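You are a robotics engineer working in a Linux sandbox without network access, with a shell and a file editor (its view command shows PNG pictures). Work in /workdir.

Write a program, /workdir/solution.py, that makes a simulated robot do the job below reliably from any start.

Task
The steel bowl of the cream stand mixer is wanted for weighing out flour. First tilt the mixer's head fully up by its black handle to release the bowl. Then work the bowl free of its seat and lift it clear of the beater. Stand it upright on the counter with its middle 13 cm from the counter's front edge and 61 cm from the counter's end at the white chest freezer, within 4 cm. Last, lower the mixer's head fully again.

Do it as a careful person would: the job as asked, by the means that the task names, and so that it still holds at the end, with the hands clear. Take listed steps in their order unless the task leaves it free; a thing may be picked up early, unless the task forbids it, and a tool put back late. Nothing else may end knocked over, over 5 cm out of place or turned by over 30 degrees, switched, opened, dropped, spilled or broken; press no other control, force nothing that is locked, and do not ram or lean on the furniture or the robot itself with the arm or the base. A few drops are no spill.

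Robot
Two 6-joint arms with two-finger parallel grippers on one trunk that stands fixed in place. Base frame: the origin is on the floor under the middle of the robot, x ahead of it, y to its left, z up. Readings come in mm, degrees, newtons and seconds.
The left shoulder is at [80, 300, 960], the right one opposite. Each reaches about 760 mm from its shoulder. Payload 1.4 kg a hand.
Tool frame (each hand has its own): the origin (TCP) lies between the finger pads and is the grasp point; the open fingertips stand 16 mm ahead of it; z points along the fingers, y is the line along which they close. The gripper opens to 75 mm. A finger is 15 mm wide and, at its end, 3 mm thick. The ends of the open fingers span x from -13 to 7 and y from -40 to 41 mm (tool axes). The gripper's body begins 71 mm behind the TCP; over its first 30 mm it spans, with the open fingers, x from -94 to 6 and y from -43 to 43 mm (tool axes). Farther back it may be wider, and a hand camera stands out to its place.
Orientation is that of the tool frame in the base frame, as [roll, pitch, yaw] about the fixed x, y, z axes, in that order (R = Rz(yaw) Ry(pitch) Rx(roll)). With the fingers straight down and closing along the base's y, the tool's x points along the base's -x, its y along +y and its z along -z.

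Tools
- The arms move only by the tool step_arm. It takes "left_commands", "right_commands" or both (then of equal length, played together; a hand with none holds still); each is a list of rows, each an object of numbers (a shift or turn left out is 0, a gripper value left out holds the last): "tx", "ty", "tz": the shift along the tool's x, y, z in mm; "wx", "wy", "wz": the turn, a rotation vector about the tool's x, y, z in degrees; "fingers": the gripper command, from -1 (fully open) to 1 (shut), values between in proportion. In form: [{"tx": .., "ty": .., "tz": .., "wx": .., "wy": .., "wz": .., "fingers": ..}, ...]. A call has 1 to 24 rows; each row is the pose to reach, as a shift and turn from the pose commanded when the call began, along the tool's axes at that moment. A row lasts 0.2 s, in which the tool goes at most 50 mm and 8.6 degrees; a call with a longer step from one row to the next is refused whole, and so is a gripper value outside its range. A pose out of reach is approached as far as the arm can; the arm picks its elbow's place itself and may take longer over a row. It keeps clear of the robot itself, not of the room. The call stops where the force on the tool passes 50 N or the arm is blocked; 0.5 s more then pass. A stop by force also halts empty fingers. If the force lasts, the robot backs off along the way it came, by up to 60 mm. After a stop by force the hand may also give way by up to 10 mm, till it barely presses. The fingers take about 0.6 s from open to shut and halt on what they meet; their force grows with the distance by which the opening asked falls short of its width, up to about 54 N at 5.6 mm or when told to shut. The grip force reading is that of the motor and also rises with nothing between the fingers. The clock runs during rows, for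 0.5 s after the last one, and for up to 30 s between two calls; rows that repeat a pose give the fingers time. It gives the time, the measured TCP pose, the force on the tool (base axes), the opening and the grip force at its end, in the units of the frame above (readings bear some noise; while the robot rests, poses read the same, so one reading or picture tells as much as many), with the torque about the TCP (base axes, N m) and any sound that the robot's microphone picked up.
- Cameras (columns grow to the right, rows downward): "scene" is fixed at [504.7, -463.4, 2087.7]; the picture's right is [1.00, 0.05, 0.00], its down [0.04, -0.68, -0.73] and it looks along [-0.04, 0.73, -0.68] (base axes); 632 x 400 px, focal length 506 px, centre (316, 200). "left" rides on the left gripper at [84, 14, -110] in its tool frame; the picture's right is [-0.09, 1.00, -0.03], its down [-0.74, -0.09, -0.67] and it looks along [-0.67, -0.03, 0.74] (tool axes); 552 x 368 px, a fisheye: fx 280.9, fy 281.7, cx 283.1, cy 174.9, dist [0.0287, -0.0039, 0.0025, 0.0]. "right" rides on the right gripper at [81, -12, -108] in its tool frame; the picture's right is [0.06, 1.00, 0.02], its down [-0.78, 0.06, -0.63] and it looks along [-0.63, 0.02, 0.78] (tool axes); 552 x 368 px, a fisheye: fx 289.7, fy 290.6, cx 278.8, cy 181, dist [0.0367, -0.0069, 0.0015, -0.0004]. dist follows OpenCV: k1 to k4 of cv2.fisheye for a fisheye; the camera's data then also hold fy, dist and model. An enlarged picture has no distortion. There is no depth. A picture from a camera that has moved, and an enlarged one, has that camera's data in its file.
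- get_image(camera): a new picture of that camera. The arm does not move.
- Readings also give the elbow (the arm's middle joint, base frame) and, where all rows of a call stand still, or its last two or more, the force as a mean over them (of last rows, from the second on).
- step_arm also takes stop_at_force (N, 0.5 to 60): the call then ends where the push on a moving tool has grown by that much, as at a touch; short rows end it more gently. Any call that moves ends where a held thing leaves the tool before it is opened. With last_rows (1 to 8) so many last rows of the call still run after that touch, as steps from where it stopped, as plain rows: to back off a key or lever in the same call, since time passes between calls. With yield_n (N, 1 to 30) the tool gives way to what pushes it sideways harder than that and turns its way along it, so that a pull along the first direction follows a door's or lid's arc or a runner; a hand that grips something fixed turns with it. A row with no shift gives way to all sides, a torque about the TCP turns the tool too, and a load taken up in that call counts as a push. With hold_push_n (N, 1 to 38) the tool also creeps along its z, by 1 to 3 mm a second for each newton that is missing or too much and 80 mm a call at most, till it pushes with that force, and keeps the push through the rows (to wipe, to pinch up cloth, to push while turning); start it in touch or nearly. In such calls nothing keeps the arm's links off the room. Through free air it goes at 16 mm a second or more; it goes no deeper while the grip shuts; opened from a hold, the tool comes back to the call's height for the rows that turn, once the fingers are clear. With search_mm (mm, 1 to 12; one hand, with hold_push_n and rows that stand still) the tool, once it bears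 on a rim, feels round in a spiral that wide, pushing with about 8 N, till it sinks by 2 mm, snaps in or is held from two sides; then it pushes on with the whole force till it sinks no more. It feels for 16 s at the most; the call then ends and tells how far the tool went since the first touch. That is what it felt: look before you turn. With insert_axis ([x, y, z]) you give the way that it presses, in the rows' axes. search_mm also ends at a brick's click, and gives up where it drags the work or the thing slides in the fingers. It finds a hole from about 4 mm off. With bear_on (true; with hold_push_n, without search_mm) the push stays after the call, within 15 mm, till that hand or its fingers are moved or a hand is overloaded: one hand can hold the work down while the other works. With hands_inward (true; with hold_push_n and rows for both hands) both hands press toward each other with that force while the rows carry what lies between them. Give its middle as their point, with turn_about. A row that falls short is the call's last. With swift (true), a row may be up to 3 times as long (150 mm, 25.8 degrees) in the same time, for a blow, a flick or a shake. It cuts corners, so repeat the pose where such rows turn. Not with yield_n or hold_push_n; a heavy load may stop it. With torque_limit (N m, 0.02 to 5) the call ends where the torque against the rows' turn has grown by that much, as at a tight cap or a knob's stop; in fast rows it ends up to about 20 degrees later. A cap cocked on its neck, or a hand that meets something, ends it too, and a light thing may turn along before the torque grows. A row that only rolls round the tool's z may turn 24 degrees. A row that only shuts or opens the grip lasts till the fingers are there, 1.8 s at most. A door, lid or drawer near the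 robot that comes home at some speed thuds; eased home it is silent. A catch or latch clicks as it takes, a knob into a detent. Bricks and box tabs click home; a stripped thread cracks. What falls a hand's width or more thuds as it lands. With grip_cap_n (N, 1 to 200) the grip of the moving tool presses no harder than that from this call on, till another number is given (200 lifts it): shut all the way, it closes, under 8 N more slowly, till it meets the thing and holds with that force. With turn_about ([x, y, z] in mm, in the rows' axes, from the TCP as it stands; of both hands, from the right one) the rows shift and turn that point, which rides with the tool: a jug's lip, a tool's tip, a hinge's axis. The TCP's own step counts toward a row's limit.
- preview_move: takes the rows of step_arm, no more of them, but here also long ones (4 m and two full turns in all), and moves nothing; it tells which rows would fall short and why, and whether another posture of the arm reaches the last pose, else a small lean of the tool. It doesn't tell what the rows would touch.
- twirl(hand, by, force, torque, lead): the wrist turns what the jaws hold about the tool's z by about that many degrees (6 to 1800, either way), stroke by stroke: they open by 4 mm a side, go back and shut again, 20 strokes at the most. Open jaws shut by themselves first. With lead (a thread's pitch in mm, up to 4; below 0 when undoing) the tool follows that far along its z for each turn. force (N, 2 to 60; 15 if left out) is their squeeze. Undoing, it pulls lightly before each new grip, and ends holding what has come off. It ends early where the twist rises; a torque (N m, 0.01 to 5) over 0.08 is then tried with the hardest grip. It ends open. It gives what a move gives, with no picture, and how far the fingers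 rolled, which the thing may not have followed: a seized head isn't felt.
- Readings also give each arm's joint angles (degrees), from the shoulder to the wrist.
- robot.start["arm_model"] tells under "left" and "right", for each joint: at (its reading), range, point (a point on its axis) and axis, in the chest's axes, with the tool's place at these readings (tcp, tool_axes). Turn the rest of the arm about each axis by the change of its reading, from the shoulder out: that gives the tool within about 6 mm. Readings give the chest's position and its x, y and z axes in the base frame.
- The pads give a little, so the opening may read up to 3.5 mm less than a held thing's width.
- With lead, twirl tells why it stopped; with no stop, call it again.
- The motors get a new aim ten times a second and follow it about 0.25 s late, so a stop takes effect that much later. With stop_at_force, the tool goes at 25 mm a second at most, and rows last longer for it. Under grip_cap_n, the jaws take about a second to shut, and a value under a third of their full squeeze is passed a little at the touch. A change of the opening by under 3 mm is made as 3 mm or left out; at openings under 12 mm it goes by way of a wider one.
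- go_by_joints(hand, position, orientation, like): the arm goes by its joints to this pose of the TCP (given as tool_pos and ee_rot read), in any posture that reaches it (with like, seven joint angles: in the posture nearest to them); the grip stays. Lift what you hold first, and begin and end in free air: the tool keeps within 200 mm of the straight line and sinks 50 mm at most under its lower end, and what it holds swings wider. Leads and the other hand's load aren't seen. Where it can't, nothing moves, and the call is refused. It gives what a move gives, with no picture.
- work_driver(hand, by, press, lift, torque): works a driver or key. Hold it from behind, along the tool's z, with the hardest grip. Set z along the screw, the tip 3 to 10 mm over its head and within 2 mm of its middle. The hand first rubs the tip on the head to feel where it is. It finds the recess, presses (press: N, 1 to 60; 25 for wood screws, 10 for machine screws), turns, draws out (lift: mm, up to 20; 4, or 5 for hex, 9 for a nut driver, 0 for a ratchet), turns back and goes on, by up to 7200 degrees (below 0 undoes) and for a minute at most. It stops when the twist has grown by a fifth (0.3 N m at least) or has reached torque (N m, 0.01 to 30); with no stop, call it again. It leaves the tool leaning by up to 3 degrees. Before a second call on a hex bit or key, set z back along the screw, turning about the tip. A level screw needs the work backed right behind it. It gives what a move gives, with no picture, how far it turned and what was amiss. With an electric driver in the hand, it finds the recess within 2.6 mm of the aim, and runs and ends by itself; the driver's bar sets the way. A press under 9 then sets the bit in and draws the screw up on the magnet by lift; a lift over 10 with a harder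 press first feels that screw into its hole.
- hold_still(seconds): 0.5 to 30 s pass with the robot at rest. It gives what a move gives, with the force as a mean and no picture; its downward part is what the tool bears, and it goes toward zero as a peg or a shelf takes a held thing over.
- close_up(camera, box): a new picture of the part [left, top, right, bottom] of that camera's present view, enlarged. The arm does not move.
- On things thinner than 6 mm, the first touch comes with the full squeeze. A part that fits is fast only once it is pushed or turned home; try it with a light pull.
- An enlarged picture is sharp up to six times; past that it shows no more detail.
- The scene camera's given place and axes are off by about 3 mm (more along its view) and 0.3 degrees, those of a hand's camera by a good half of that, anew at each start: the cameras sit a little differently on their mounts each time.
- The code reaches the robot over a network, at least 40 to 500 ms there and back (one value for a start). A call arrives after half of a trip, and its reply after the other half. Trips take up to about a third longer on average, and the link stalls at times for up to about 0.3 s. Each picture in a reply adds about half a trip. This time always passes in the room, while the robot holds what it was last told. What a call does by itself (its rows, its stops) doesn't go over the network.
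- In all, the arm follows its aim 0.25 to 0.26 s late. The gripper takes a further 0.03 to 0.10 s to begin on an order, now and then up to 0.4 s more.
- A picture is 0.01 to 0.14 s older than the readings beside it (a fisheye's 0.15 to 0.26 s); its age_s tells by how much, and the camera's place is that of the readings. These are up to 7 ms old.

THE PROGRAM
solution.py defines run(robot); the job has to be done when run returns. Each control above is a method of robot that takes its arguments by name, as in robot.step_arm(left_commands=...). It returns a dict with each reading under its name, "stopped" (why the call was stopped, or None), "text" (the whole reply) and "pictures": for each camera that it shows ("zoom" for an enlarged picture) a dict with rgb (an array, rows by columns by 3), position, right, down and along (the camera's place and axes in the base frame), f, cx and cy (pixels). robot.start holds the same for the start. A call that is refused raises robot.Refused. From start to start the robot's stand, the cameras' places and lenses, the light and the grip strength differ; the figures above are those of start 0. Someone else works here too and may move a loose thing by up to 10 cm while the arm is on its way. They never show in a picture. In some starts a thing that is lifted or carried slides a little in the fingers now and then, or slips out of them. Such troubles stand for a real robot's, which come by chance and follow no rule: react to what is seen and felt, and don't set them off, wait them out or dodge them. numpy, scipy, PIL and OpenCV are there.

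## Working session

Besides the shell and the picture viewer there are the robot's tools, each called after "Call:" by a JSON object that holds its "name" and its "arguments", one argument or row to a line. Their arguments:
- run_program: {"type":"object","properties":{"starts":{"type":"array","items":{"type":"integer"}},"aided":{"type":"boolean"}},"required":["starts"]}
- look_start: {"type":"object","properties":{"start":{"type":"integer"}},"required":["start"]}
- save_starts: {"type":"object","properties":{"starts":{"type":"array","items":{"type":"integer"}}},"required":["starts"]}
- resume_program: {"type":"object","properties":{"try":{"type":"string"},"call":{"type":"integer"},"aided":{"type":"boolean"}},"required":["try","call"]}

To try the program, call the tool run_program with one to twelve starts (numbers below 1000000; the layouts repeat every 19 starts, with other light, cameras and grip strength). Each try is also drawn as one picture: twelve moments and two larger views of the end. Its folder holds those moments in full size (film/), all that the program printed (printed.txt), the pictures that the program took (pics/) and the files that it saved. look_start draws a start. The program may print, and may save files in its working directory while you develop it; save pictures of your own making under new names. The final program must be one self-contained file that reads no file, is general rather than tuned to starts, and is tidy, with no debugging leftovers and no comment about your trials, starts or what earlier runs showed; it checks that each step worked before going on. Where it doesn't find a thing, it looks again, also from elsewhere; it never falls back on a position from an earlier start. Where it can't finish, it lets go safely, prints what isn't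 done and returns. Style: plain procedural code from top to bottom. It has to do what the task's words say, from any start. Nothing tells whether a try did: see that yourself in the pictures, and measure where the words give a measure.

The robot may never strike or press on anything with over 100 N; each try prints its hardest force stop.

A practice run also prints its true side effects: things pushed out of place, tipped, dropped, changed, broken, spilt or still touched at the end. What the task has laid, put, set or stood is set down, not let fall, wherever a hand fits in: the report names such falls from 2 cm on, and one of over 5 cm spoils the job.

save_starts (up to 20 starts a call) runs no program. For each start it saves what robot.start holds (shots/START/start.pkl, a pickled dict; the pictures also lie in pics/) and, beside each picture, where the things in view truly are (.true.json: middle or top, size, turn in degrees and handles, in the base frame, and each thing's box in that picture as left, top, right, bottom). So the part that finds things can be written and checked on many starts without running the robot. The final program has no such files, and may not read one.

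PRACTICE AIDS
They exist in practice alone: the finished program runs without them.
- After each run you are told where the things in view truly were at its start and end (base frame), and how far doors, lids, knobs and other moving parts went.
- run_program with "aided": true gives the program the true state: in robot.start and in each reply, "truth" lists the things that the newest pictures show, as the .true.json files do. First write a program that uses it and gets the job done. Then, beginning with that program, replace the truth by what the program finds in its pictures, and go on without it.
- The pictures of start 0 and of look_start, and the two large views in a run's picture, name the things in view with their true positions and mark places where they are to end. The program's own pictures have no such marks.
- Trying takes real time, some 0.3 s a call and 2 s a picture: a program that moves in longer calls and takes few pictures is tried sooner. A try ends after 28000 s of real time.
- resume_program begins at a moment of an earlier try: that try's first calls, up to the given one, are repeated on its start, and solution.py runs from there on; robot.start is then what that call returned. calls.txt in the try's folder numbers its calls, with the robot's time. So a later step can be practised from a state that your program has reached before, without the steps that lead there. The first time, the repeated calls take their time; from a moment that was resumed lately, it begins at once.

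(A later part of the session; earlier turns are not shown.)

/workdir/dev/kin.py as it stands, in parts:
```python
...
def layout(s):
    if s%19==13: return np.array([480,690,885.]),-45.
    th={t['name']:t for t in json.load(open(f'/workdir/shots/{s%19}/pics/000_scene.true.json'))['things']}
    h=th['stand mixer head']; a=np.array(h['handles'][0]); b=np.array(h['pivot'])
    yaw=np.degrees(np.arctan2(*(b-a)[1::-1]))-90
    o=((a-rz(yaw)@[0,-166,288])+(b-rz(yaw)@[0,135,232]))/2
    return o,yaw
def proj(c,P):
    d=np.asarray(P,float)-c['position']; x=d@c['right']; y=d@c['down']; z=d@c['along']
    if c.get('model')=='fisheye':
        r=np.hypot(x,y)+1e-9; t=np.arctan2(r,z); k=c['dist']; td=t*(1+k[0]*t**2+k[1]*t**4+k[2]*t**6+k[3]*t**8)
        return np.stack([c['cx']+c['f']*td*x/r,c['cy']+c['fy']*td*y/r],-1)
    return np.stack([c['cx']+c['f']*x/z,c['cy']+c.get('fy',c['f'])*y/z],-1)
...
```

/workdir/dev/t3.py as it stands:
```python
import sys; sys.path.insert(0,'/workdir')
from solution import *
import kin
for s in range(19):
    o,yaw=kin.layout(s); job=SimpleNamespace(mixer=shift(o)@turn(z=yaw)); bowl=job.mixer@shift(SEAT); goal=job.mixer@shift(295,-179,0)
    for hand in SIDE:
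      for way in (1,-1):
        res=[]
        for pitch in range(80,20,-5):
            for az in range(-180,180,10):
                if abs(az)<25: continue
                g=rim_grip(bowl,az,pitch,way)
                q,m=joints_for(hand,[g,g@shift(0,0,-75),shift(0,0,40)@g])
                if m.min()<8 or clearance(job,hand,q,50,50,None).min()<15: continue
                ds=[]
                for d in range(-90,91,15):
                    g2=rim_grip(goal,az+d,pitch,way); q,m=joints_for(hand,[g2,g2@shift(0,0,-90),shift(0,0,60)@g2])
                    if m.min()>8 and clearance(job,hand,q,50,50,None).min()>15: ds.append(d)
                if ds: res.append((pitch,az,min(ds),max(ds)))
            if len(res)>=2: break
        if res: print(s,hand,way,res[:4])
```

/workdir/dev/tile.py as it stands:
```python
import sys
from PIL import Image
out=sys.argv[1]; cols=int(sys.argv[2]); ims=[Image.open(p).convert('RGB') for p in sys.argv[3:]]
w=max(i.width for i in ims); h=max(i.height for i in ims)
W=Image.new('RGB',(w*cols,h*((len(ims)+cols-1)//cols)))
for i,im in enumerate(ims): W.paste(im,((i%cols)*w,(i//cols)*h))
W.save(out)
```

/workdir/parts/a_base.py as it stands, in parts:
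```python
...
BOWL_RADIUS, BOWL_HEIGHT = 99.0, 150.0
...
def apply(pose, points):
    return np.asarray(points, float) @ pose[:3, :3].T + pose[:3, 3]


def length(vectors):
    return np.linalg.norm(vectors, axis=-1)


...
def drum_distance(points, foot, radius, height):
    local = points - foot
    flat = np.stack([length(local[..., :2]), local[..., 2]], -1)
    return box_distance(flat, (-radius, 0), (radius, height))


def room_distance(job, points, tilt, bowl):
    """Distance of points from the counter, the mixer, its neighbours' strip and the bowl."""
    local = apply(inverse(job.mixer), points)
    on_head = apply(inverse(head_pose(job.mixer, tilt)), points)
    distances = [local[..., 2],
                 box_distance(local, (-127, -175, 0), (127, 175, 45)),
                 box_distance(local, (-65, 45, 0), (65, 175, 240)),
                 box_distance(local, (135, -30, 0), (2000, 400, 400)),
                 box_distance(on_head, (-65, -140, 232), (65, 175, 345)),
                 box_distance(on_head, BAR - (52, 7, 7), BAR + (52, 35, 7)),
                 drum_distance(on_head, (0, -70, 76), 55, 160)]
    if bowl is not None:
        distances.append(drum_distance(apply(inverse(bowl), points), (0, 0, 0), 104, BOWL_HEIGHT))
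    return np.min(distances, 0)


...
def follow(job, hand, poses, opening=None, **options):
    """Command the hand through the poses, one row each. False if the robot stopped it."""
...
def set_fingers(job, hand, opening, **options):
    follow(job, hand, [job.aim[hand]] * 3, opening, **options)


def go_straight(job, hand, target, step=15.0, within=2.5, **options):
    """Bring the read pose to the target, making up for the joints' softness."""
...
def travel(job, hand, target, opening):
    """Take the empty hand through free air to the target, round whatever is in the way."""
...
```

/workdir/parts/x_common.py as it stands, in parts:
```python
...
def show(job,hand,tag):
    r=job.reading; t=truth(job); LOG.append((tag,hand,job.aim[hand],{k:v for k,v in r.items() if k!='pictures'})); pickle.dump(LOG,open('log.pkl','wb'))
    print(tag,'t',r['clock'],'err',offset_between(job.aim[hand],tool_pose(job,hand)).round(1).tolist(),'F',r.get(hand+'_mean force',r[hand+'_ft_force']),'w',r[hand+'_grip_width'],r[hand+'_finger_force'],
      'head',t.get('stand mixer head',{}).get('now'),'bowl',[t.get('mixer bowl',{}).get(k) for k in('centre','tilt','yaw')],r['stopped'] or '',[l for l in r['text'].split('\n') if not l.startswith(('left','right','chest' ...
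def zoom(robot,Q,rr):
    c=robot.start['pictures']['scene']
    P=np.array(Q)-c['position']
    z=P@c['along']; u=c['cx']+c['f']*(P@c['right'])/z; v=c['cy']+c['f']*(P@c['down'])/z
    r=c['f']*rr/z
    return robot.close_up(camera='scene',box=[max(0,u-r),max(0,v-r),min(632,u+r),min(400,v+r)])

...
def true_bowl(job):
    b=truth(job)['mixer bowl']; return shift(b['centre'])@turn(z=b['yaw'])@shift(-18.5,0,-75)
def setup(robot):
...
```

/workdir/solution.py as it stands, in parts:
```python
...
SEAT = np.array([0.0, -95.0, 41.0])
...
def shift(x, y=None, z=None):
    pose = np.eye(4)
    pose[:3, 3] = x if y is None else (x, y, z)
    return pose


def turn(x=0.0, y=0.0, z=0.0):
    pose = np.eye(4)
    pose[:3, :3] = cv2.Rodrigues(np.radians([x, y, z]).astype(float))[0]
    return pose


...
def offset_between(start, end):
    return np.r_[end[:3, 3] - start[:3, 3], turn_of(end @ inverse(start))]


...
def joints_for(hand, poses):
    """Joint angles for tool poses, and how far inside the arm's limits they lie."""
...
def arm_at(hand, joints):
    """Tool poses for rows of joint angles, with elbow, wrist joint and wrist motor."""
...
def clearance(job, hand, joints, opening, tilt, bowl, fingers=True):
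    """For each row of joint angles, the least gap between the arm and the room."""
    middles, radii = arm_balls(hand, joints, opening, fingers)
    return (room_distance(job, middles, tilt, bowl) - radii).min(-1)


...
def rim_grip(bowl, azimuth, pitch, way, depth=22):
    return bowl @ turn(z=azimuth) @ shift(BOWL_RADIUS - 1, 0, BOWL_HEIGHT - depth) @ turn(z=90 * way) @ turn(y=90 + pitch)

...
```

```bash
cd /workdir/dev; cat > t4.py <<'E'
import sys; sys.path.insert(0,'/workdir')
from solution import *
import kin
o,yaw=kin.layout(1); job=SimpleNamespace(mixer=shift(o)@turn(z=yaw)); bowl=job.mixer@shift(SEAT)
for pitch in (25,30,40,50):
  for az,way in((-180,-1),(-160,-1),(-30,1),(-50,1)):
    g=rim_grip(bowl,az,pitch,way); q,m=joints_for('left',[g,g@shift(0,0,-75),shift(0,0,40)@g]); print(pitch,az,g[:3,2].round(2),q[0].round(),m.round(),clearance(job,'left',q,50,50,None).round())
E
python3 t4.py
```

```text
25 -180 [ 0.91  0.01 -0.42] [  5.   1. 110.   3.  95.   2.] [65. 58. 73.] [  3.  38. -15.]
25 -160 [ 0.85  0.32 -0.42] [ 14.  -2. 112.   9. 121.  16.] [57. 50. 57.] [15. 45. -9.]
25 -30 [ 0.79 -0.45 -0.42] [ 25.   2. 110.   3.  86.  -2.] [65. 59. 74.] [22. 47. -4.]
25 -50 [ 0.59 -0.69 -0.42] [ 16.  -2. 112.   9.  60. -16.] [58. 51. 58.] [31. 45.  5.]
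30 -180 [ 0.87  0.01 -0.5 ] [  5.   4. 104.  12.  94.   2.] [71. 66. 66.] [ -1.  26. -16.]
30 -160 [ 0.81  0.3  -0.5 ] [ 13.   1. 106.  18. 119.  18.] [59. 54. 59.] [  8.  33. -12.]
30 -30 [ 0.75 -0.43 -0.5 ] [ 25.   4. 104.  12.  86.  -2.] [71. 66. 66.] [ 15.  35. -11.]
30 -50 [ 0.56 -0.66 -0.5 ] [ 17.   1. 106.  18.  62. -18.] [60. 54. 60.] [21. 35.  0.]
40 -180 [ 0.77  0.01 -0.64] [ 4. 10. 89. 30. 94.  3.] [58. 48. 48.] [-12.   7. -18.]
40 -160 [ 0.72  0.27 -0.64] [ 11.   7.  93.  35. 114.  21.] [53. 40. 44.] [ -1.   9. -21.]
40 -30 [ 0.67 -0.38 -0.64] [25. 11. 89. 30. 87. -3.] [58. 48. 48.] [  3.  12. -20.]
40 -50 [ 0.5  -0.58 -0.64] [ 19.   7.  93.  35.  67. -21.] [53. 40. 44.] [  4.  14. -10.]
50 -180 [ 0.64  0.   -0.77] [ 4. 19. 73. 48. 93.  3.] [40. 28. 29.] [ -8.  -5. -18.]
50 -160 [ 0.6   0.22 -0.77] [  9.  14.  78.  51. 108.  23.] [37. 23. 27.] [-11.  -9. -18.]
50 -30 [ 0.56 -0.32 -0.77] [26. 20. 72. 48. 87. -3.] [40. 28. 29.] [ -5.  -8. -19.]
50 -50 [ 0.42 -0.49 -0.77] [ 21.  14.  78.  51.  72. -23.] [37. 23. 27.] [ -3.  -6. -18.]
```

```bash
cd /workdir; python3 - <<'E'
s=open('parts/a_base.py').read()
s=s.replace("""                 drum_distance(on_head, (0, -70, 76), 55, 160)]
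""","""                 drum_distance(on_head, (0, -70, 200), 48, 40),
                 length(on_head - (0, -70, 135)) - 50,
                 length(on_head - (0, -70, 96)) - 22]
""")
open('parts/a_base.py','w').write(s)
E
cat parts/a_base.py parts/x_common.py > solution.py; cd dev; python3 t3.py
```

```text
0 left 1 [(30, -80, -30, 30), (30, -50, -60, 0), (30, -40, -60, -15), (30, -30, -75, -15)]
0 left -1 [(30, -150, -75, -30), (30, -140, -90, -30)]
1 left 1 [(30, -50, -60, 15), (30, -40, -60, 0), (30, -30, -75, 0)]
1 left -1 [(30, -150, -90, -15), (30, -140, -90, -30)]
1 right -1 [(25, -110, -90, 15), (25, -100, -90, 0)]
3 right 1 [(30, -50, -30, 60), (30, -40, -45, 60), (30, -30, -45, 45)]
3 right -1 [(30, -150, -75, 0), (30, -140, -90, -15), (30, -130, -90, -15)]
4 left 1 [(30, -80, -15, 0), (30, -50, -45, -30), (30, -40, -60, -30), (30, -30, -60, -45)]
4 left -1 [(30, -150, -60, -45), (25, -180, -45, 0), (25, -170, -60, -15), (25, -160, -60, -30)]
5 left 1 [(30, -50, -60, 15), (30, -40, -60, 0), (30, -30, -75, -15)]
5 left -1 [(30, -150, -90, -15), (30, -140, -90, -30)]
5 right -1 [(25, -120, -90, 15), (25, -110, -90, 0), (25, -100, -90, 0)]
6 left 1 [(30, -50, -60, 0), (30, -40, -60, 0), (30, -30, -75, -15)]
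6 left -1 [(30, -150, -75, -15), (30, -140, -90, -30)]
6 right -1 [(30, -100, -90, 0), (25, -130, -75, 30), (25, -120, -90, 15), (25, -110, -90, 0)]
7 left 1 [(30, -40, -30, 60), (30, -30, -45, 60)]
7 left -1 [(30, -150, -75, 0), (30, -140, -90, 0), (30, -130, -90, -15)]
8 left 1 [(30, -80, -15, 0), (30, -50, -45, -30), (30, -40, -60, -30), (30, -30, -60, -45)]
8 left -1 [(30, -150, -60, -45), (25, -180, -45, 0), (25, -170, -60, -15), (25, -160, -60, -30)]
8 right -1 [(25, -140, -75, 30), (25, -130, -90, 15), (25, -120, -90, 0), (25, -110, -90, 0)]
9 left 1 [(30, -80, -15, 15), (30, -50, -45, -15), (30, -40, -60, -30), (30, -30, -75, -30)]
9 left -1 [(30, -150, -75, -30), (25, -180, -60, 0), (25, -170, -60, -15), (25, -160, -75, -15)]
9 right -1 [(30, -140, -75, 30), (30, -130, -90, 15), (30, -100, -90, -15), (30, -90, -90, -30)]
10 right 1 [(30, -30, -30, 60), (25, -30, -30, 60)]
10 right -1 [(30, -150, -75, 15), (30, -140, -90, 0), (30, -130, -90, -15), (30, -100, -90, -45)]
11 right 1 [(30, -30, -30, 60), (25, -30, -30, 60)]
11 right -1 [(30, -150, -75, 0), (30, -140, -90, 0), (30, -130, -90, -15), (30, -100, -90, -45)]
12 left 1 [(30, -50, -60, 15), (30, -40, -60, 15), (30, -30, -75, 0)]
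12 left -1 [(30, -150, -90, -15), (30, -140, -90, -30)]
12 right -1 [(25, -110, -90, 15), (25, -100, -90, 0), (25, -90, -90, -15)]
13 left 1 [(30, -50, -45, 45), (30, -40, -60, 30), (30, -30, -60, 15)]
13 left -1 [(30, -150, -90, -15), (30, -140, -90, -15), (30, -130, -90, -30)]
14 left 1 [(30, -40, -45, 60), (30, -30, -45, 45)]
14 left -1 [(30, -150, -75, -15), (30, -140, -90, -15), (30, -130, -90, -30)]
15 left 1 [(30, -50, -45, 15), (30, -40, -60, 15), (30, -30, -75, 0)]
15 left -1 [(30, -150, -90, -15), (30, -140, -90, -30), (30, -130, -90, -30)]
16 right 1 [(30, -40, -30, 75), (30, -30, -30, 60)]
16 right -1 [(30, -150, -75, 0), (30, -140, -90, 0), (30, -130, -90, -15), (30, -100, -90, -45)]
17 left 1 [(30, -90, 0, 15), (30, -80, -15, 0), (30, -50, -45, -30), (30, -40, -60, -45)]
17 left -1 [(30, -150, -60, -45), (25, -180, -45, -15), (25, -170, -60, -15), (25, -160, -75, -30)]
18 right 1 [(30, -30, -30, 60), (25, -30, -30, 75)]
18 right -1 [(30, -150, -75, 15), (30, -140, -90, 0), (30, -130, -90, 0), (30, -100, -90, -30)]
```

```bash
cd /workdir/dev; python3 - <<'E'
s=open('t3.py').read()
s=s.replace("clearance(job,hand,q,50,50,None).min()<15: continue","clearance(job,hand,q[:2],40,50,None).min()<20 or clearance(job,hand,q[2:],3,50,None).min()<20: continue")
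s=s.replace("range(80,20,-5)","range(80,9,-5)").replace("for s in range(19)","for s in (0,1,2,3,4,8,10,14,15,17)")
open('t3.py','w').write(s)
E
python3 t3.py
```

```text
0 left 1 [(40, -60, -30, -15), (40, -50, -45, -30), (40, -40, -45, -45), (40, -30, -60, -45)]
0 left -1 [(40, -160, -45, -30), (35, -170, -45, -15), (35, -160, -60, -15), (35, -150, -75, -30)]
1 left 1 [(45, -50, -45, -15), (45, -40, -60, -30)]
1 left -1 [(40, -160, -60, -15), (40, -150, -75, -30)]
1 right -1 [(25, -110, -90, 15), (25, -100, -90, 0)]
2 left 1 [(20, -100, 0, 15), (20, -90, -15, 15), (20, -80, -15, 0), (20, -70, -30, -15)]
2 left -1 [(20, -180, -45, -15), (20, -170, -45, -30), (20, -160, -60, -45), (20, 140, 0, 15)]
3 right 1 [(40, -30, -45, 30), (35, -50, -30, 60), (35, -40, -45, 45), (35, -30, -45, 45)]
3 right -1 [(45, -140, -90, -15), (40, -160, -75, 15), (40, -150, -75, 0), (40, -140, -90, -15)]
4 left 1 [(30, -80, -15, 0), (30, -70, -30, 0), (30, -60, -30, -15), (30, -50, -45, -30)]
4 left -1 [(30, -180, -30, -15), (30, -170, -45, -30), (30, -160, -60, -30), (30, -150, -60, -45)]
8 left 1 [(30, -80, -15, 0), (30, -70, -30, 0), (30, -60, -30, -15), (30, -50, -45, -30)]
8 left -1 [(30, -180, -30, -15), (30, -170, -45, -30), (30, -160, -45, -30), (30, -150, -60, -45)]
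8 right 1 [(15, -30, -15, 90), (10, -30, -15, 90)]
8 right -1 [(30, -120, -90, 0), (30, -110, -90, 0)]
10 right 1 [(35, -30, -30, 60), (30, -30, -30, 60)]
10 right -1 [(50, -130, -90, -15), (45, -140, -90, 0), (45, -130, -90, -15), (45, -120, -90, -15)]
14 left 1 [(40, -30, -45, 45), (35, -40, -45, 45), (35, -30, -45, 45)]
14 left -1 [(45, -140, -90, -15), (40, -160, -75, 0), (40, -150, -75, -15), (40, -140, -90, -15)]
15 left 1 [(45, -40, -45, -15), (40, -50, -45, 0), (40, -40, -60, 0), (40, -30, -60, -15)]
15 left -1 [(40, -160, -60, -15), (40, -150, -75, -15)]
17 left 1 [(30, -90, 0, 15), (30, -80, -15, 0), (30, -70, -30, -15), (30, -60, -30, -15)]
17 left -1 [(30, -180, -30, -15), (30, -170, -45, -30), (30, -160, -60, -45), (30, -150, -60, -45)]
```

```bash
cd /workdir; cat > parts/x_bowl.py <<'E'
def rim_grip(bowl, azimuth, pitch, way):
    s,c=np.sin(np.radians(pitch)),np.cos(np.radians(pitch))
    depth=min(24,71*s-6*c-5)
    return bowl @ turn(z=azimuth) @ shift(BOWL_RADIUS - 2, 0, BOWL_HEIGHT - depth) @ turn(z=90 * way) @ shift(10,0,0)@ turn(y=90 + pitch)
def run(robot):
    job=setup(robot); hand='left'
    g=rim_grip(job.bowl,-50,PITCH,1)
    travel(job,hand,shift(0,0,20)@g@shift(0,0,-75),45); show(job,hand,'pre')
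    robot.get_image(camera=hand)
    go_straight(job,hand,shift(0,0,20)@g@shift(0,0,-20),8)
    go_straight(job,hand,g,5); show(job,hand,'at')
    zoom(robot,g[:3,3],130)
    set_fingers(job,hand,0); show(job,hand,'shut')
    robot.get_image(camera=hand)
    for k in range(10):
        a=job.aim[hand]
        follow(job,hand,[shift(0,0,z)@a for z in(3,6,8,8,8)]); show(job,hand,f'up{8*k+8}')
        if true_bowl(job)[2,3]>job.bowl[2,3]+30: break
    robot.get_image(camera=hand); zoom(robot,g[:3,3]-[0,0,40],170)
E
(cat parts/a_base.py parts/x_common.py parts/x_bowl.py; echo PITCH=35) > solution.py
```

```text
(no output)
```

Call:
{"name": "resume_program", "arguments": {
  "try": "004_start1",
  "call": 33,
  "aided": true
}}

```text
start 1: the program ran to its end; ended at 95 s after 24 calls; force stops 0; side effects: mixer bowl is still touched; picture: runs/005_start1/film.png
truly, at the start (base frame, mm): stand mixer head middle [641.0, 176.0, 1165.0], turned to -0.0 degrees (shut 0.0, open 50.0); mixer bowl middle [514.0, 154.0, 995.0], turned -93.0 degrees; first twine drawer middle [536.0, -310.0, 719.0], slid to 0.0 (shut 0.0, open 407.0); sponge middle [604.0, -309.0, 896.0]; flour drawer middle [537.0, 206.0, 743.0], slid to 0.0 (shut 0.0, open 407.0); stand mixer beater middle [560.0, 175.0, 1011.0], turned to 0.0 degrees (shut 0.0, open 180.0); second twine drawer middle [536.0, -310.0, 537.0], slid to 0.0 (shut 0.0, open 407.0); stand mixer middle [630.0, 175.0, 991.0], turned -90.0 degrees
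truly, at the end (base frame, mm): stand mixer head middle [726.0, 176.0, 1241.0], turned to 50.0 degrees (shut 0.0, open 50.0); mixer bowl middle [487.0, 159.0, 1025.0], turned -94.0 degrees; pantry counter top [414.0, -296.0, 880.0], turned -90.0 degrees; stand mixer beater middle [556.0, 175.0, 1204.0], turned to 0.0 degrees (shut 0.0, open 180.0); blender speed dial middle [599.0, -45.0, 964.0], turned to 0.0 degrees (shut 0.0, open 120.0); stand mixer middle [630.0, 175.0, 991.0], turned -90.0 degrees; first twine drawer middle [536.0, -310.0, 719.0], slid to 0.0 (shut 0.0, open 407.0); blender jug middle [692.0, -69.0, 1132.0], turned -90.0 degrees; sponge middle [604.0, -309.0, 896.0]; blender middle [692.0, -44.0, 954.0], turned -90.0 degrees; blender lid middle [692.0, -44.0, 1242.0], turned -90.0 degrees; stand mixer speed dial middle [777.0, 104.0, 1186.0], turned to 0.0 degrees (shut 0.0, open 120.0); flour drawer middle [537.0, 206.0, 743.0], slid to 0.0 (shut 0.0, open 407.0); second twine drawer middle [536.0, -310.0, 537.0], slid to 0.0 (shut 0.0, open 407.0)
truly, parts that move: stand mixer head turns from 0 (shut) to 50 (open) degrees: -0 at the start, -0 to 50 on the way, 50 at the end; first twine drawer slides from 0 (shut) to 407 (open) mm: 0 at the start, 0 to 0 on the way, 0 at the end; flour drawer slides from 0 (shut) to 407 (open) mm: 0 at the start, 0 to 0 on the way, 0 at the end; stand mixer beater turns from 0 (shut) to 180 (open) degrees: 0 at the start, 0 to 0 on the way, 0 at the end; second twine drawer slides from 0 (shut) to 407 (open) mm: 0 at the start, 0 to 0 on the way, 0 at the end; blender speed dial turns from 0 (shut) to 120 (open) degrees: 0 at the start, 0 to 0 on the way, 0 at the end; stand mixer speed dial turns from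 0 (shut) to 120 (open) degrees: 0 at the start, 0 to 0 on the way, 0 at the end
pre t 71.4 err [-5.5, 0.8, 10.0, -0.5, -0.5, -0.3] F [-0.4, 1.0, 1.5] w 44.8 0.0 head 50.0 bowl [[514.0, 154.0, 995.0], 0, -93.0]  []
at t 76.0 err [-4.9, 1.1, 11.8, -0.2, -0.7, -0.6] F [0.1, 0.4, 2.2] w 44.8 0.1 head 50.0 bowl [[514.0, 154.0, 995.0], 0, -93.0]  []
shut t 78.0 err [-5.2, 0.8, 10.3, -0.3, -0.3, -0.0] F [0.22, 0.51, 1.25] w 7.2 51.9 head 50.0 bowl [[514.0, 152.0, 995.0], 1, -94.0]  []
up8 t 79.9 err [-6.7, 1.4, 2.7, -0.1, 0.3, -0.1] F [-4.65, 0.9, -4.16] w 7.0 52.1 head 50.0 bowl [[512.0, 152.0, 995.0], 1, -94.0]  []
up16 t 81.6 err [-8.4, 2.1, -3.3, 0.2, 1.5, -0.1] F [-4.47, 0.9, -4.91] w 7.0 51.6 head 50.0 bowl [[509.0, 153.0, 996.0], 1, -95.0]  []
up24 t 83.2 err [-12.6, 3.1, -8.9, 0.7, 3.1, -0.1] F [-5.1, 1.31, -6.59] w 7.0 51.9 head 50.0 bowl [[504.0, 155.0, 996.0], 3, -95.0]  []
up32 t 84.9 err [-15.7, 4.1, -14.9, 1.0, 4.4, 0.0] F [-5.29, 1.38, -7.75] w 7.0 52.2 head 50.0 bowl [[500.0, 156.0, 997.0], 4, -95.0]  []
up40 t 86.6 err [-19.3, 5.3, -20.5, 1.3, 6.0, 0.2] F [-5.01, 1.13, -8.3] w 7.0 52.1 head 50.0 bowl [[494.0, 158.0, 998.0], 6, -94.0]  []
up48 t 88.2 err [-22.3, 6.1, -25.8, 1.7, 7.5, 0.4] F [-6.36, 1.1, -9.55] w 7.0 52.1 head 50.0 bowl [[489.0, 159.0, 999.0], 7, -94.0]  []
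up56 t 89.9 err [-24.6, 6.4, -29.7, 1.8, 8.8, 0.6] F [-6.28, 1.88, -10.85] w 7.0 51.3 head 50.0 bowl [[485.0, 160.0, 1001.0], 9, -94.0]  []
up64 t 91.5 err [-23.4, 5.9, -29.0, 1.8, 8.7, 0.7] F [-5.74, 1.71, -10.23] w 7.0 52.3 head 50.0 bowl [[486.0, 159.0, 1010.0], 9, -94.0]  []
up72 t 93.2 err [-22.8, 6.0, -29.0, 1.7, 8.8, 0.6] F [-4.6, 1.21, -9.28] w 7.0 51.7 head 50.0 bowl [[487.0, 159.0, 1018.0], 9, -94.0]  []
up80 t 94.9 err [-22.2, 5.9, -28.6, 1.7, 8.8, 0.6] F [-5.77, 1.54, -10.34] w 7.0 51.4 head 50.0 bowl [[487.0, 159.0, 1025.0], 9, -94.0]  []
```

```bash
cd /workdir; ls runs/005_start1/pics/*.png | tail -7; python3 dev/tile.py dev/t.png 3 $(ls runs/005_start1/pics/*.png | tail -n 5)
```

```text
runs/005_start1/pics/045_scene.png
runs/005_start1/pics/052_left.png
runs/005_start1/pics/056_zoom.png
runs/005_start1/pics/058_left.png
runs/005_start1/pics/072_left.png
runs/005_start1/pics/073_zoom.png
```

View /workdir/dev/t.png

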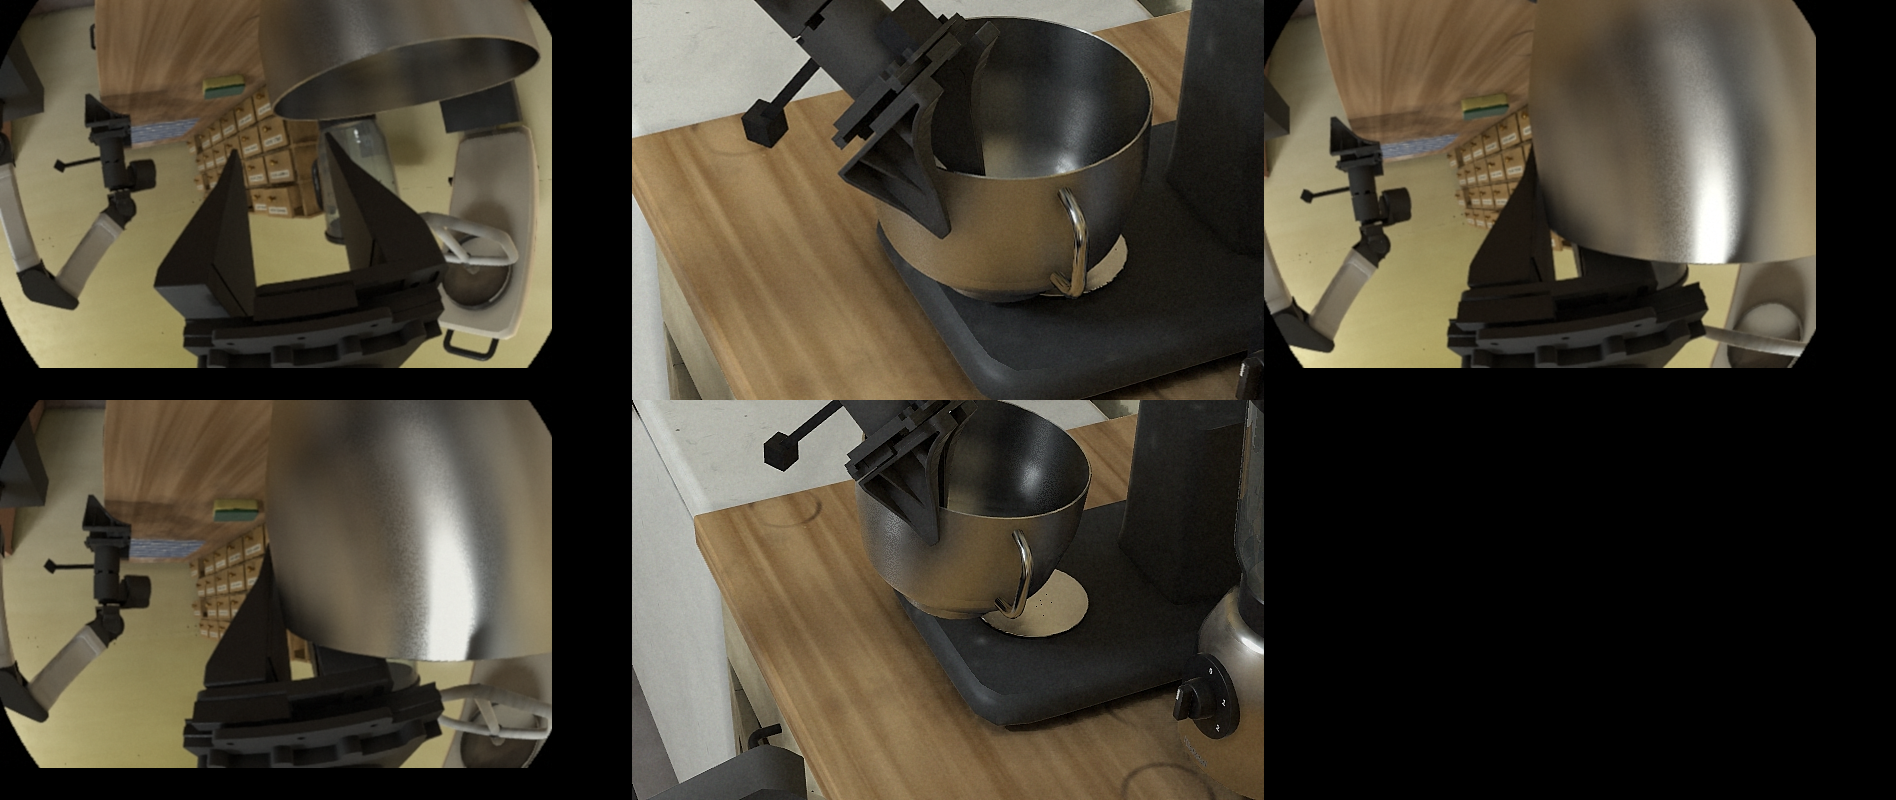

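```bash
cd /workdir
cat > dev/t5.py <<'E'
import sys; sys.path.insert(0,'/workdir')
from solution import *
np.set_printoptions(precision=2,suppress=True,linewidth=150)
L=pickle.load(open('/workdir/runs/005_start1/log.pkl','rb'))
def jac(hand,q):
    P=arm_at(hand,q+np.vstack([np.zeros(6),np.eye(6)*0.1]))[0]
    J=np.array([offset_between(P[0],p) for p in P[1:]]).T/0.1
    J[:3]*=180/np.pi/1000
    return J
D=[];T=[]
for tag,hand,aim,r in L:
    q=np.delete(r[hand+'_joint angles'],2); qa=joints_for(hand,aim)[0]
    W=np.r_[r.get(hand+'_mean force',r[hand+'_ft_force']),r[hand+'_ft_torque']]
    t=jac(hand,q).T@W; D.append(q-qa); T.append(t); print(tag,q-qa,t,W[3:])
D=np.radians(D);T=np.array(T)
for j in range(6): print(j,np.polyfit(D[:,j],T[:,j],1))
E
cd dev; python3 t5.py
```

```text
pre [-0.21 -1.01 -0.96  1.49 -0.65 -0.16] [-0.24 -0.53 -0.42 -0.01 -0.03  0.03] [-0.02  0.09 -0.05]
at [-0.   -1.45 -0.73  1.6  -0.41 -0.5 ] [-0.1  -0.86 -0.84 -0.28 -0.11 -0.01] [-0.03  0.05 -0.07]
shut [ 0.1  -1.35 -0.63  1.6  -0.11  0.1 ] [-0.26 -0.61 -0.62 -0.3  -0.04  0.04] [-0.17 -0.06  0.02]
up8 [-0.   -1.34  0.67  0.79 -0.21  0.2 ] [ 0.54  1.08  2.29  1.26 -0.24  0.17] [-0.22 -0.13  0.02]
up16 [-0.   -0.88  0.93  1.27 -0.21  0.2 ] [ 0.49  1.41  2.56  1.37 -0.18  0.19] [-0.22 -0.1   0.04]
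up24 [-0.   -0.67  1.15  2.54 -0.31  0.2 ] [ 0.45  2.03  3.35  1.77 -0.16  0.27] [-0.28 -0.03  0.04]
up32 [-0.   -0.42  1.53  3.31 -0.31  0.4 ] [ 0.55  2.52  3.86  2.03 -0.2   0.26] [-0.29  0.06 -0.05]
up40 [-0.   -0.33  1.88  4.17 -0.31  0.7 ] [ 0.6   2.75  3.99  2.04 -0.18  0.26] [-0.28  0.09 -0.06]
up48 [-0.    0.    2.1   5.11 -0.31  1.  ] [ 0.82  3.17  4.7   2.52 -0.21  0.37] [-0.26  0.19 -0.01]
up56 [-0.    0.28  2.2   5.84 -0.41  1.4 ] [ 0.52  3.68  5.21  2.76 -0.11  0.43] [-0.35  0.3  -0.01]
up64 [-0.    0.39  1.98  5.75 -0.41  1.4 ] [ 0.51  3.43  4.79  2.55 -0.14  0.39] [-0.36  0.27 -0.04]
up72 [-0.1   0.44  1.94  5.74 -0.41  1.4 ] [ 0.46  3.14  4.17  2.16 -0.14  0.36] [-0.37  0.24 -0.03]
up80 [-0.1   0.52  1.9   5.8  -0.41  1.4 ] [ 0.54  3.39  4.69  2.55 -0.14  0.42] [-0.37  0.27 -0.01]
0 [32.95  0.39]
1 [118.95   2.82]
2 [107.46   0.89]
3 [25.62  0.02]
4 [-10.41  -0.21]
5 [12.32  0.12]
```

```bash
cd /workdir; cat > parts/x_shots.py <<'E'
def run(robot):
    job=setup(robot)
    for p,r in (((0,0,190),270),((0,80,310),110),((0,-120,290),100),((0,-90,100),150),((0,90,100),150)):
        zoom(robot,apply(job.mixer,p),r)
    pickle.dump((job.mixer,job.bowl),open('true.pkl','wb'))
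E
cat parts/a_base.py parts/x_common.py parts/x_shots.py > solution.py
```

```text
(no output)
```

Call:
{"name": "run_program", "arguments": {
  "starts": [0,3,4,7,10,14,17,18],
  "aided": true
}}

```text
start 0: the program ran to its end; ended at 5 s after 7 calls; force stops 0; side effects: none; picture: runs/006_start0/film.png
truly, at the start (base frame, mm): stand mixer head middle [607.0, 562.0, 1168.0], turned to -0.0 degrees (shut 0.0, open 50.0); mixer bowl middle [538.0, 478.0, 998.0], turned -50.0 degrees; pantry counter top [751.0, 58.0, 882.0], turned -48.0 degrees; flour drawer middle [509.0, 515.0, 746.0], slid to 0.0 (shut 0.0, open 407.0); stand mixer beater middle [547.0, 507.0, 1014.0], turned to 0.0 degrees (shut 0.0, open 180.0); blender speed dial middle [722.0, 369.0, 967.0], turned to 0.0 degrees (shut 0.0, open 120.0); stand mixer middle [599.0, 554.0, 994.0], turned -48.0 degrees
truly, at the end (base frame, mm): stand mixer head middle [607.0, 562.0, 1168.0], turned to -0.0 degrees (shut 0.0, open 50.0); mixer bowl middle [538.0, 478.0, 998.0], turned -50.0 degrees; pantry counter top [751.0, 58.0, 882.0], turned -48.0 degrees; flour drawer middle [509.0, 515.0, 746.0], slid to 0.0 (shut 0.0, open 407.0); stand mixer beater middle [547.0, 507.0, 1014.0], turned to 0.0 degrees (shut 0.0, open 180.0); blender speed dial middle [722.0, 369.0, 967.0], turned to 0.0 degrees (shut 0.0, open 120.0); stand mixer middle [599.0, 554.0, 994.0], turned -48.0 degrees
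truly, parts that move: stand mixer head turns from 0 (shut) to 50 (open) degrees: -0 at the start, -0 to -0 on the way, -0 at the end; flour drawer slides from 0 (shut) to 407 (open) mm: 0 at the start, 0 to 0 on the way, 0 at the end; stand mixer beater turns from 0 (shut) to 180 (open) degrees: 0 at the start, 0 to 0 on the way, 0 at the end; blender speed dial turns from 0 (shut) to 120 (open) degrees: 0 at the start, 0 to 0 on the way, 0 at the end

start 3: the program ran to its end; ended at 5 s after 7 calls; force stops 0; side effects: none; picture: runs/006_start3/film.png
truly, at the start (base frame, mm): stand mixer head middle [683.0, -241.0, 1169.0], turned to -0.0 degrees (shut 0.0, open 50.0); mixer bowl middle [560.0, -259.0, 999.0], turned -97.0 degrees; pantry counter top [421.0, -695.0, 884.0], turned -94.0 degrees; flour drawer middle [581.0, -203.0, 747.0], slid to 0.0 (shut 0.0, open 407.0); stand mixer beater middle [602.0, -236.0, 1015.0], turned to 0.0 degrees (shut 0.0, open 180.0); blender speed dial middle [624.0, -458.0, 968.0], turned to 0.0 degrees (shut 0.0, open 120.0); chest freezer lid middle [692.0, 560.0, 825.0], turned to -0.0 degrees (shut 0.0, open 80.0); stand mixer middle [672.0, -241.0, 995.0], turned -94.0 degrees; blender middle [717.0, -464.0, 958.0], turned -94.0 degrees
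truly, at the end (base frame, mm): stand mixer head middle [683.0, -241.0, 1169.0], turned to -0.0 degrees (shut 0.0, open 50.0); mixer bowl middle [560.0, -259.0, 999.0], turned -97.0 degrees; pantry counter top [421.0, -695.0, 884.0], turned -94.0 degrees; flour drawer middle [581.0, -203.0, 747.0], slid to 0.0 (shut 0.0, open 407.0); stand mixer beater middle [602.0, -236.0, 1015.0], turned to 0.0 degrees (shut 0.0, open 180.0); blender speed dial middle [624.0, -458.0, 968.0], turned to 0.0 degrees (shut 0.0, open 120.0); chest freezer lid middle [692.0, 560.0, 825.0], turned to -0.0 degrees (shut 0.0, open 80.0); stand mixer middle [672.0, -241.0, 995.0], turned -94.0 degrees; blender middle [717.0, -464.0, 958.0], turned -94.0 degrees
truly, parts that move: stand mixer head turns from 0 (shut) to 50 (open) degrees: -0 at the start, -0 to -0 on the way, -0 at the end; flour drawer slides from 0 (shut) to 407 (open) mm: 0 at the start, 0 to 0 on the way, 0 at the end; stand mixer beater turns from 0 (shut) to 180 (open) degrees: 0 at the start, 0 to 0 on the way, 0 at the end; blender speed dial turns from 0 (shut) to 120 (open) degrees: 0 at the start, 0 to 0 on the way, 0 at the end; chest freezer lid turns from 0 (shut) to 80 (open) degrees: -0 at the start, -0 to -0 on the way, -0 at the end

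start 4: the program ran to its end; ended at 4 s after 7 calls; force stops 0; side effects: none; picture: runs/006_start4/film.png
truly, at the start (base frame, mm): stand mixer head middle [610.0, 562.0, 1174.0], turned to -0.0 degrees (shut 0.0, open 50.0); mixer bowl middle [548.0, 453.0, 1004.0], turned -43.0 degrees; pantry counter top [806.0, 76.0, 889.0], turned -42.0 degrees; flour drawer middle [478.0, 462.0, 753.0], slid to 58.5 (shut 0.0, open 407.0); stand mixer beater middle [556.0, 501.0, 1020.0], turned to 0.0 degrees (shut 0.0, open 180.0); stand mixer middle [603.0, 554.0, 1001.0], turned -42.0 degrees
truly, at the end (base frame, mm): stand mixer head middle [610.0, 562.0, 1174.0], turned to -0.0 degrees (shut 0.0, open 50.0); mixer bowl middle [548.0, 453.0, 1004.0], turned -43.0 degrees; pantry counter top [806.0, 76.0, 889.0], turned -42.0 degrees; flour drawer middle [478.0, 462.0, 753.0], slid to 58.5 (shut 0.0, open 407.0); stand mixer beater middle [556.0, 501.0, 1020.0], turned to 0.0 degrees (shut 0.0, open 180.0); stand mixer middle [603.0, 554.0, 1001.0], turned -42.0 degrees
truly, parts that move: stand mixer head turns from 0 (shut) to 50 (open) degrees: -0 at the start, -0 to -0 on the way, -0 at the end; flour drawer slides from 0 (shut) to 407 (open) mm: 58.5 at the start, 58.5 to 58.5 on the way, 58.5 at the end; stand mixer beater turns from 0 (shut) to 180 (open) degrees: 0 at the start, 0 to 0 on the way, 0 at the end

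start 7: the program ran to its end; ended at 6 s after 7 calls; force stops 0; side effects: none; picture: runs/006_start7/film.png
truly, at the start (base frame, mm): stand mixer head middle [659.0, 439.0, 1175.0], turned to -0.0 degrees (shut 0.0, open 50.0); mixer bowl middle [535.0, 425.0, 1005.0], turned -95.0 degrees; pantry counter top [419.0, -26.0, 889.0], turned -91.0 degrees; stand mixer beater middle [578.0, 441.0, 1020.0], turned to 0.0 degrees (shut 0.0, open 180.0); floor cloth middle [499.0, -529.0, 890.0], its own corners [[347.0, -367.0, 890.0], [339.0, -669.0, 890.0], [642.0, -684.0, 890.0], [651.0, -382.0, 892.0]], 100% lying open; blender speed dial middle [611.0, 220.0, 974.0], turned to 0.0 degrees (shut 0.0, open 120.0); sponge middle [599.0, 44.0, 905.0]; blender middle [704.0, 218.0, 964.0], turned -91.0 degrees; flour drawer middle [556.0, 473.0, 753.0], slid to 0.0 (shut 0.0, open 407.0); blender jug middle [703.0, 193.0, 1142.0], turned -91.0 degrees; stand mixer middle [648.0, 439.0, 1001.0], turned -91.0 degrees; grocery drawer middle [535.0, -560.0, 753.0], slid to 0.0 (shut 0.0, open 407.0)
truly, at the end (base frame, mm): stand mixer head middle [659.0, 439.0, 1175.0], turned to -0.0 degrees (shut 0.0, open 50.0); mixer bowl middle [535.0, 425.0, 1005.0], turned -95.0 degrees; pantry counter top [419.0, -26.0, 889.0], turned -91.0 degrees; stand mixer beater middle [578.0, 441.0, 1020.0], turned to 0.0 degrees (shut 0.0, open 180.0); floor cloth middle [499.0, -529.0, 890.0], its own corners [[347.0, -367.0, 890.0], [339.0, -669.0, 890.0], [642.0, -684.0, 890.0], [651.0, -382.0, 892.0]], 100% lying open; blender speed dial middle [611.0, 220.0, 974.0], turned to 0.0 degrees (shut 0.0, open 120.0); sponge middle [599.0, 44.0, 905.0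]; blender middle [704.0, 218.0, 964.0], turned -91.0 degrees; flour drawer middle [556.0, 473.0, 753.0], slid to 0.0 (shut 0.0, open 407.0); blender jug middle [703.0, 193.0, 1142.0], turned -91.0 degrees; stand mixer middle [648.0, 439.0, 1001.0], turned -91.0 degrees; grocery drawer middle [535.0, -560.0, 753.0], slid to 0.0 (shut 0.0, open 407.0)
truly, parts that move: stand mixer head turns from 0 (shut) to 50 (open) degrees: -0 at the start, -0 to -0 on the way, -0 at the end; stand mixer beater turns from 0 (shut) to 180 (open) degrees: 0 at the start, 0 to 0 on the way, 0 at the end; blender speed dial turns from 0 (shut) to 120 (open) degrees: 0 at the start, 0 to 0 on the way, 0 at the end; flour drawer slides from 0 (shut) to 407 (open) mm: 0 at the start, 0 to 0 on the way, 0 at the end; grocery drawer slides from 0 (shut) to 407 (open) mm: 0 at the start, 0 to 0 on the way, 0 at the end

start 10: the program ran to its end; ended at 2 s after 7 calls; force stops 0; side effects: none; picture: runs/006_start10/film.png
truly, at the start (base frame, mm): stand mixer head middle [633.0, -518.0, 1174.0], turned to -0.0 degrees (shut 0.0, open 50.0); mixer bowl middle [538.0, -463.0, 1004.0], turned -135.0 degrees; flour drawer middle [519.0, -371.0, 752.0], slid to 79.9 (shut 0.0, open 407.0); stand mixer beater middle [573.0, -464.0, 1020.0], turned to 0.0 degrees (shut 0.0, open 180.0); blender speed dial middle [452.0, -651.0, 973.0], turned to 0.0 degrees (shut 0.0, open 120.0); stand mixer middle [625.0, -511.0, 1000.0], turned -132.0 degrees
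truly, at the end (base frame, mm): stand mixer head middle [633.0, -518.0, 1174.0], turned to -0.0 degrees (shut 0.0, open 50.0); mixer bowl middle [538.0, -463.0, 1004.0], turned -135.0 degrees; flour drawer middle [519.0, -371.0, 752.0], slid to 79.9 (shut 0.0, open 407.0); stand mixer beater middle [573.0, -464.0, 1020.0], turned to 0.0 degrees (shut 0.0, open 180.0); blender speed dial middle [452.0, -651.0, 973.0], turned to 0.0 degrees (shut 0.0, open 120.0); stand mixer middle [625.0, -511.0, 1000.0], turned -132.0 degrees
truly, parts that move: stand mixer head turns from 0 (shut) to 50 (open) degrees: -0 at the start, -0 to -0 on the way, -0 at the end; flour drawer slides from 0 (shut) to 407 (open) mm: 79.9 at the start, 79.9 to 79.9 on the way, 79.9 at the end; stand mixer beater turns from 0 (shut) to 180 (open) degrees: 0 at the start, 0 to 0 on the way, 0 at the end; blender speed dial turns from 0 (shut) to 120 (open) degrees: 0 at the start, 0 to 0 on the way, 0 at the end

start 14: the program ran to its end; ended at 2 s after 7 calls; force stops 0; side effects: none; picture: runs/006_start14/film.png
truly, at the start (base frame, mm): stand mixer head middle [370.0, 734.0, 1174.0], turned to -0.0 degrees (shut 0.0, open 50.0); mixer bowl middle [306.0, 645.0, 1004.0], turned -42.0 degrees; pantry counter top [533.0, 236.0, 888.0], turned -46.0 degrees; blender speed dial middle [493.0, 546.0, 973.0], turned to 0.0 degrees (shut 0.0, open 120.0); first twine drawer middle [631.0, 311.0, 728.0], slid to 0.0 (shut 0.0, open 407.0); sponge middle [701.0, 433.0, 904.0]
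truly, at the end (base frame, mm): stand mixer head middle [370.0, 734.0, 1174.0], turned to -0.0 degrees (shut 0.0, open 50.0); mixer bowl middle [306.0, 645.0, 1004.0], turned -42.0 degrees; pantry counter top [533.0, 236.0, 888.0], turned -46.0 degrees; blender speed dial middle [493.0, 546.0, 973.0], turned to 0.0 degrees (shut 0.0, open 120.0); first twine drawer middle [631.0, 311.0, 728.0], slid to 0.0 (shut 0.0, open 407.0); sponge middle [701.0, 433.0, 904.0]
truly, parts that move: stand mixer head turns from 0 (shut) to 50 (open) degrees: -0 at the start, -0 to -0 on the way, -0 at the end; blender speed dial turns from 0 (shut) to 120 (open) degrees: 0 at the start, 0 to 0 on the way, 0 at the end; first twine drawer slides from 0 (shut) to 407 (open) mm: 0 at the start, 0 to 0 on the way, 0 at the end

start 17: the program ran to its end; ended at 2 s after 7 calls; force stops 0; side effects: none; picture: runs/006_start17/film.png
truly, at the start (base frame, mm): stand mixer head middle [624.0, 493.0, 1169.0], turned to -0.0 degrees (shut 0.0, open 50.0); mixer bowl middle [553.0, 393.0, 999.0], turned -46.0 degrees; pantry counter top [790.0, -4.0, 884.0], turned -45.0 degrees; flour drawer middle [500.0, 415.0, 748.0], slid to 39.8 (shut 0.0, open 407.0); stand mixer beater middle [567.0, 436.0, 1015.0], turned to 0.0 degrees (shut 0.0, open 180.0); stand mixer middle [616.0, 485.0, 996.0], turned -45.0 degrees
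truly, at the end (base frame, mm): stand mixer head middle [624.0, 493.0, 1169.0], turned to -0.0 degrees (shut 0.0, open 50.0); mixer bowl middle [553.0, 393.0, 999.0], turned -46.0 degrees; pantry counter top [790.0, -4.0, 884.0], turned -45.0 degrees; flour drawer middle [500.0, 415.0, 748.0], slid to 39.8 (shut 0.0, open 407.0); stand mixer beater middle [567.0, 436.0, 1015.0], turned to 0.0 degrees (shut 0.0, open 180.0); stand mixer middle [616.0, 485.0, 996.0], turned -45.0 degrees
truly, parts that move: stand mixer head turns from 0 (shut) to 50 (open) degrees: -0 at the start, -0 to -0 on the way, -0 at the end; flour drawer slides from 0 (shut) to 407 (open) mm: 39.8 at the start, 39.8 to 39.8 on the way, 39.8 at the end; stand mixer beater turns from 0 (shut) to 180 (open) degrees: 0 at the start, 0 to 0 on the way, 0 at the end

start 18: the program ran to its end; ended at 2 s after 7 calls; force stops 0; side effects: none; picture: runs/006_start18/film.png
truly, at the start (base frame, mm): stand mixer head middle [653.0, -118.0, 1162.0], turned to -0.0 degrees (shut 0.0, open 50.0); mixer bowl middle [548.0, -131.0, 992.0], turned -93.0 degrees; pantry counter top [372.0, -560.0, 877.0], turned -96.0 degrees; sponge middle [593.0, -555.0, 893.0]; first twine drawer middle [491.0, -589.0, 716.0], slid to 0.0 (shut 0.0, open 407.0)
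truly, at the end (base frame, mm): stand mixer head middle [653.0, -118.0, 1162.0], turned to -0.0 degrees (shut 0.0, open 50.0); mixer bowl middle [548.0, -131.0, 992.0], turned -93.0 degrees; pantry counter top [372.0, -560.0, 877.0], turned -96.0 degrees; sponge middle [593.0, -555.0, 893.0]; first twine drawer middle [491.0, -589.0, 716.0], slid to 0.0 (shut 0.0, open 407.0)
truly, parts that move: stand mixer head turns from 0 (shut) to 50 (open) degrees: -0 at the start, -0 to -0 on the way, -0 at the end; first twine drawer slides from 0 (shut) to 407 (open) mm: 0 at the start, 0 to 0 on the way, 0 at the end
```

```bash
cd /workdir
cat >> dev/kin.py <<'E'
def load(png):
    from PIL import Image
    c=json.load(open(png[:-4]+'.json'))
    c={k:(np.array(v) if isinstance(v,list) else v) for k,v in c.items()}
    c['rgb']=np.array(Image.open(png).convert('RGB')); return c
E
cat > dev/t6.py <<'E'
import sys,glob; sys.path.insert(0,'/workdir')
from solution import *
import kin
rows=[]
def rect(c,M,o,a,b,w,h,s):
    X,Y=np.meshgrid(np.arange(w)/s,np.arange(h)/s)
    P=np.array(o)+X[...,None]*a+Y[...,None]*b
    uv=kin.proj(c,apply(M,P)).astype(np.float32)
    im=cv2.remap(c['rgb'],uv[...,0]-.5,uv[...,1]-.5,cv2.INTER_LINEAR)[:,:,::-1].copy()
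    im[::int(20*s),::4]=(0,0,255); im[::4,::int(20*s)]=(0,0,255)
    return im
ims=[];ims2=[]
for s in (0,3,7,10):
    M,B=pickle.load(open(f'/workdir/runs/006_start{s}/true.pkl','rb')); f=sorted(glob.glob(f'/workdir/runs/006_start{s}/pics/*zoom.png'))
    ims.append(rect(kin.load(f[1]),M,(-80,200,346),(1,0,0),(0,-1,0),320,400,2))
for s,x in ((7,-60),(10,60)):
    M,B=pickle.load(open(f'/workdir/runs/006_start{s}/true.pkl','rb')); f=sorted(glob.glob(f'/workdir/runs/006_start{s}/pics/*zoom.png'))
    ims2.append(rect(kin.load(f[0]),M,(x,-200,380),(0,1,0),(0,0,-1),640,620,1.5))
cv2.imwrite('t.png',np.vstack([np.hstack(ims),np.hstack(ims2)]))
E
cd dev; python3 t6.py
```

```text
(no output)
```

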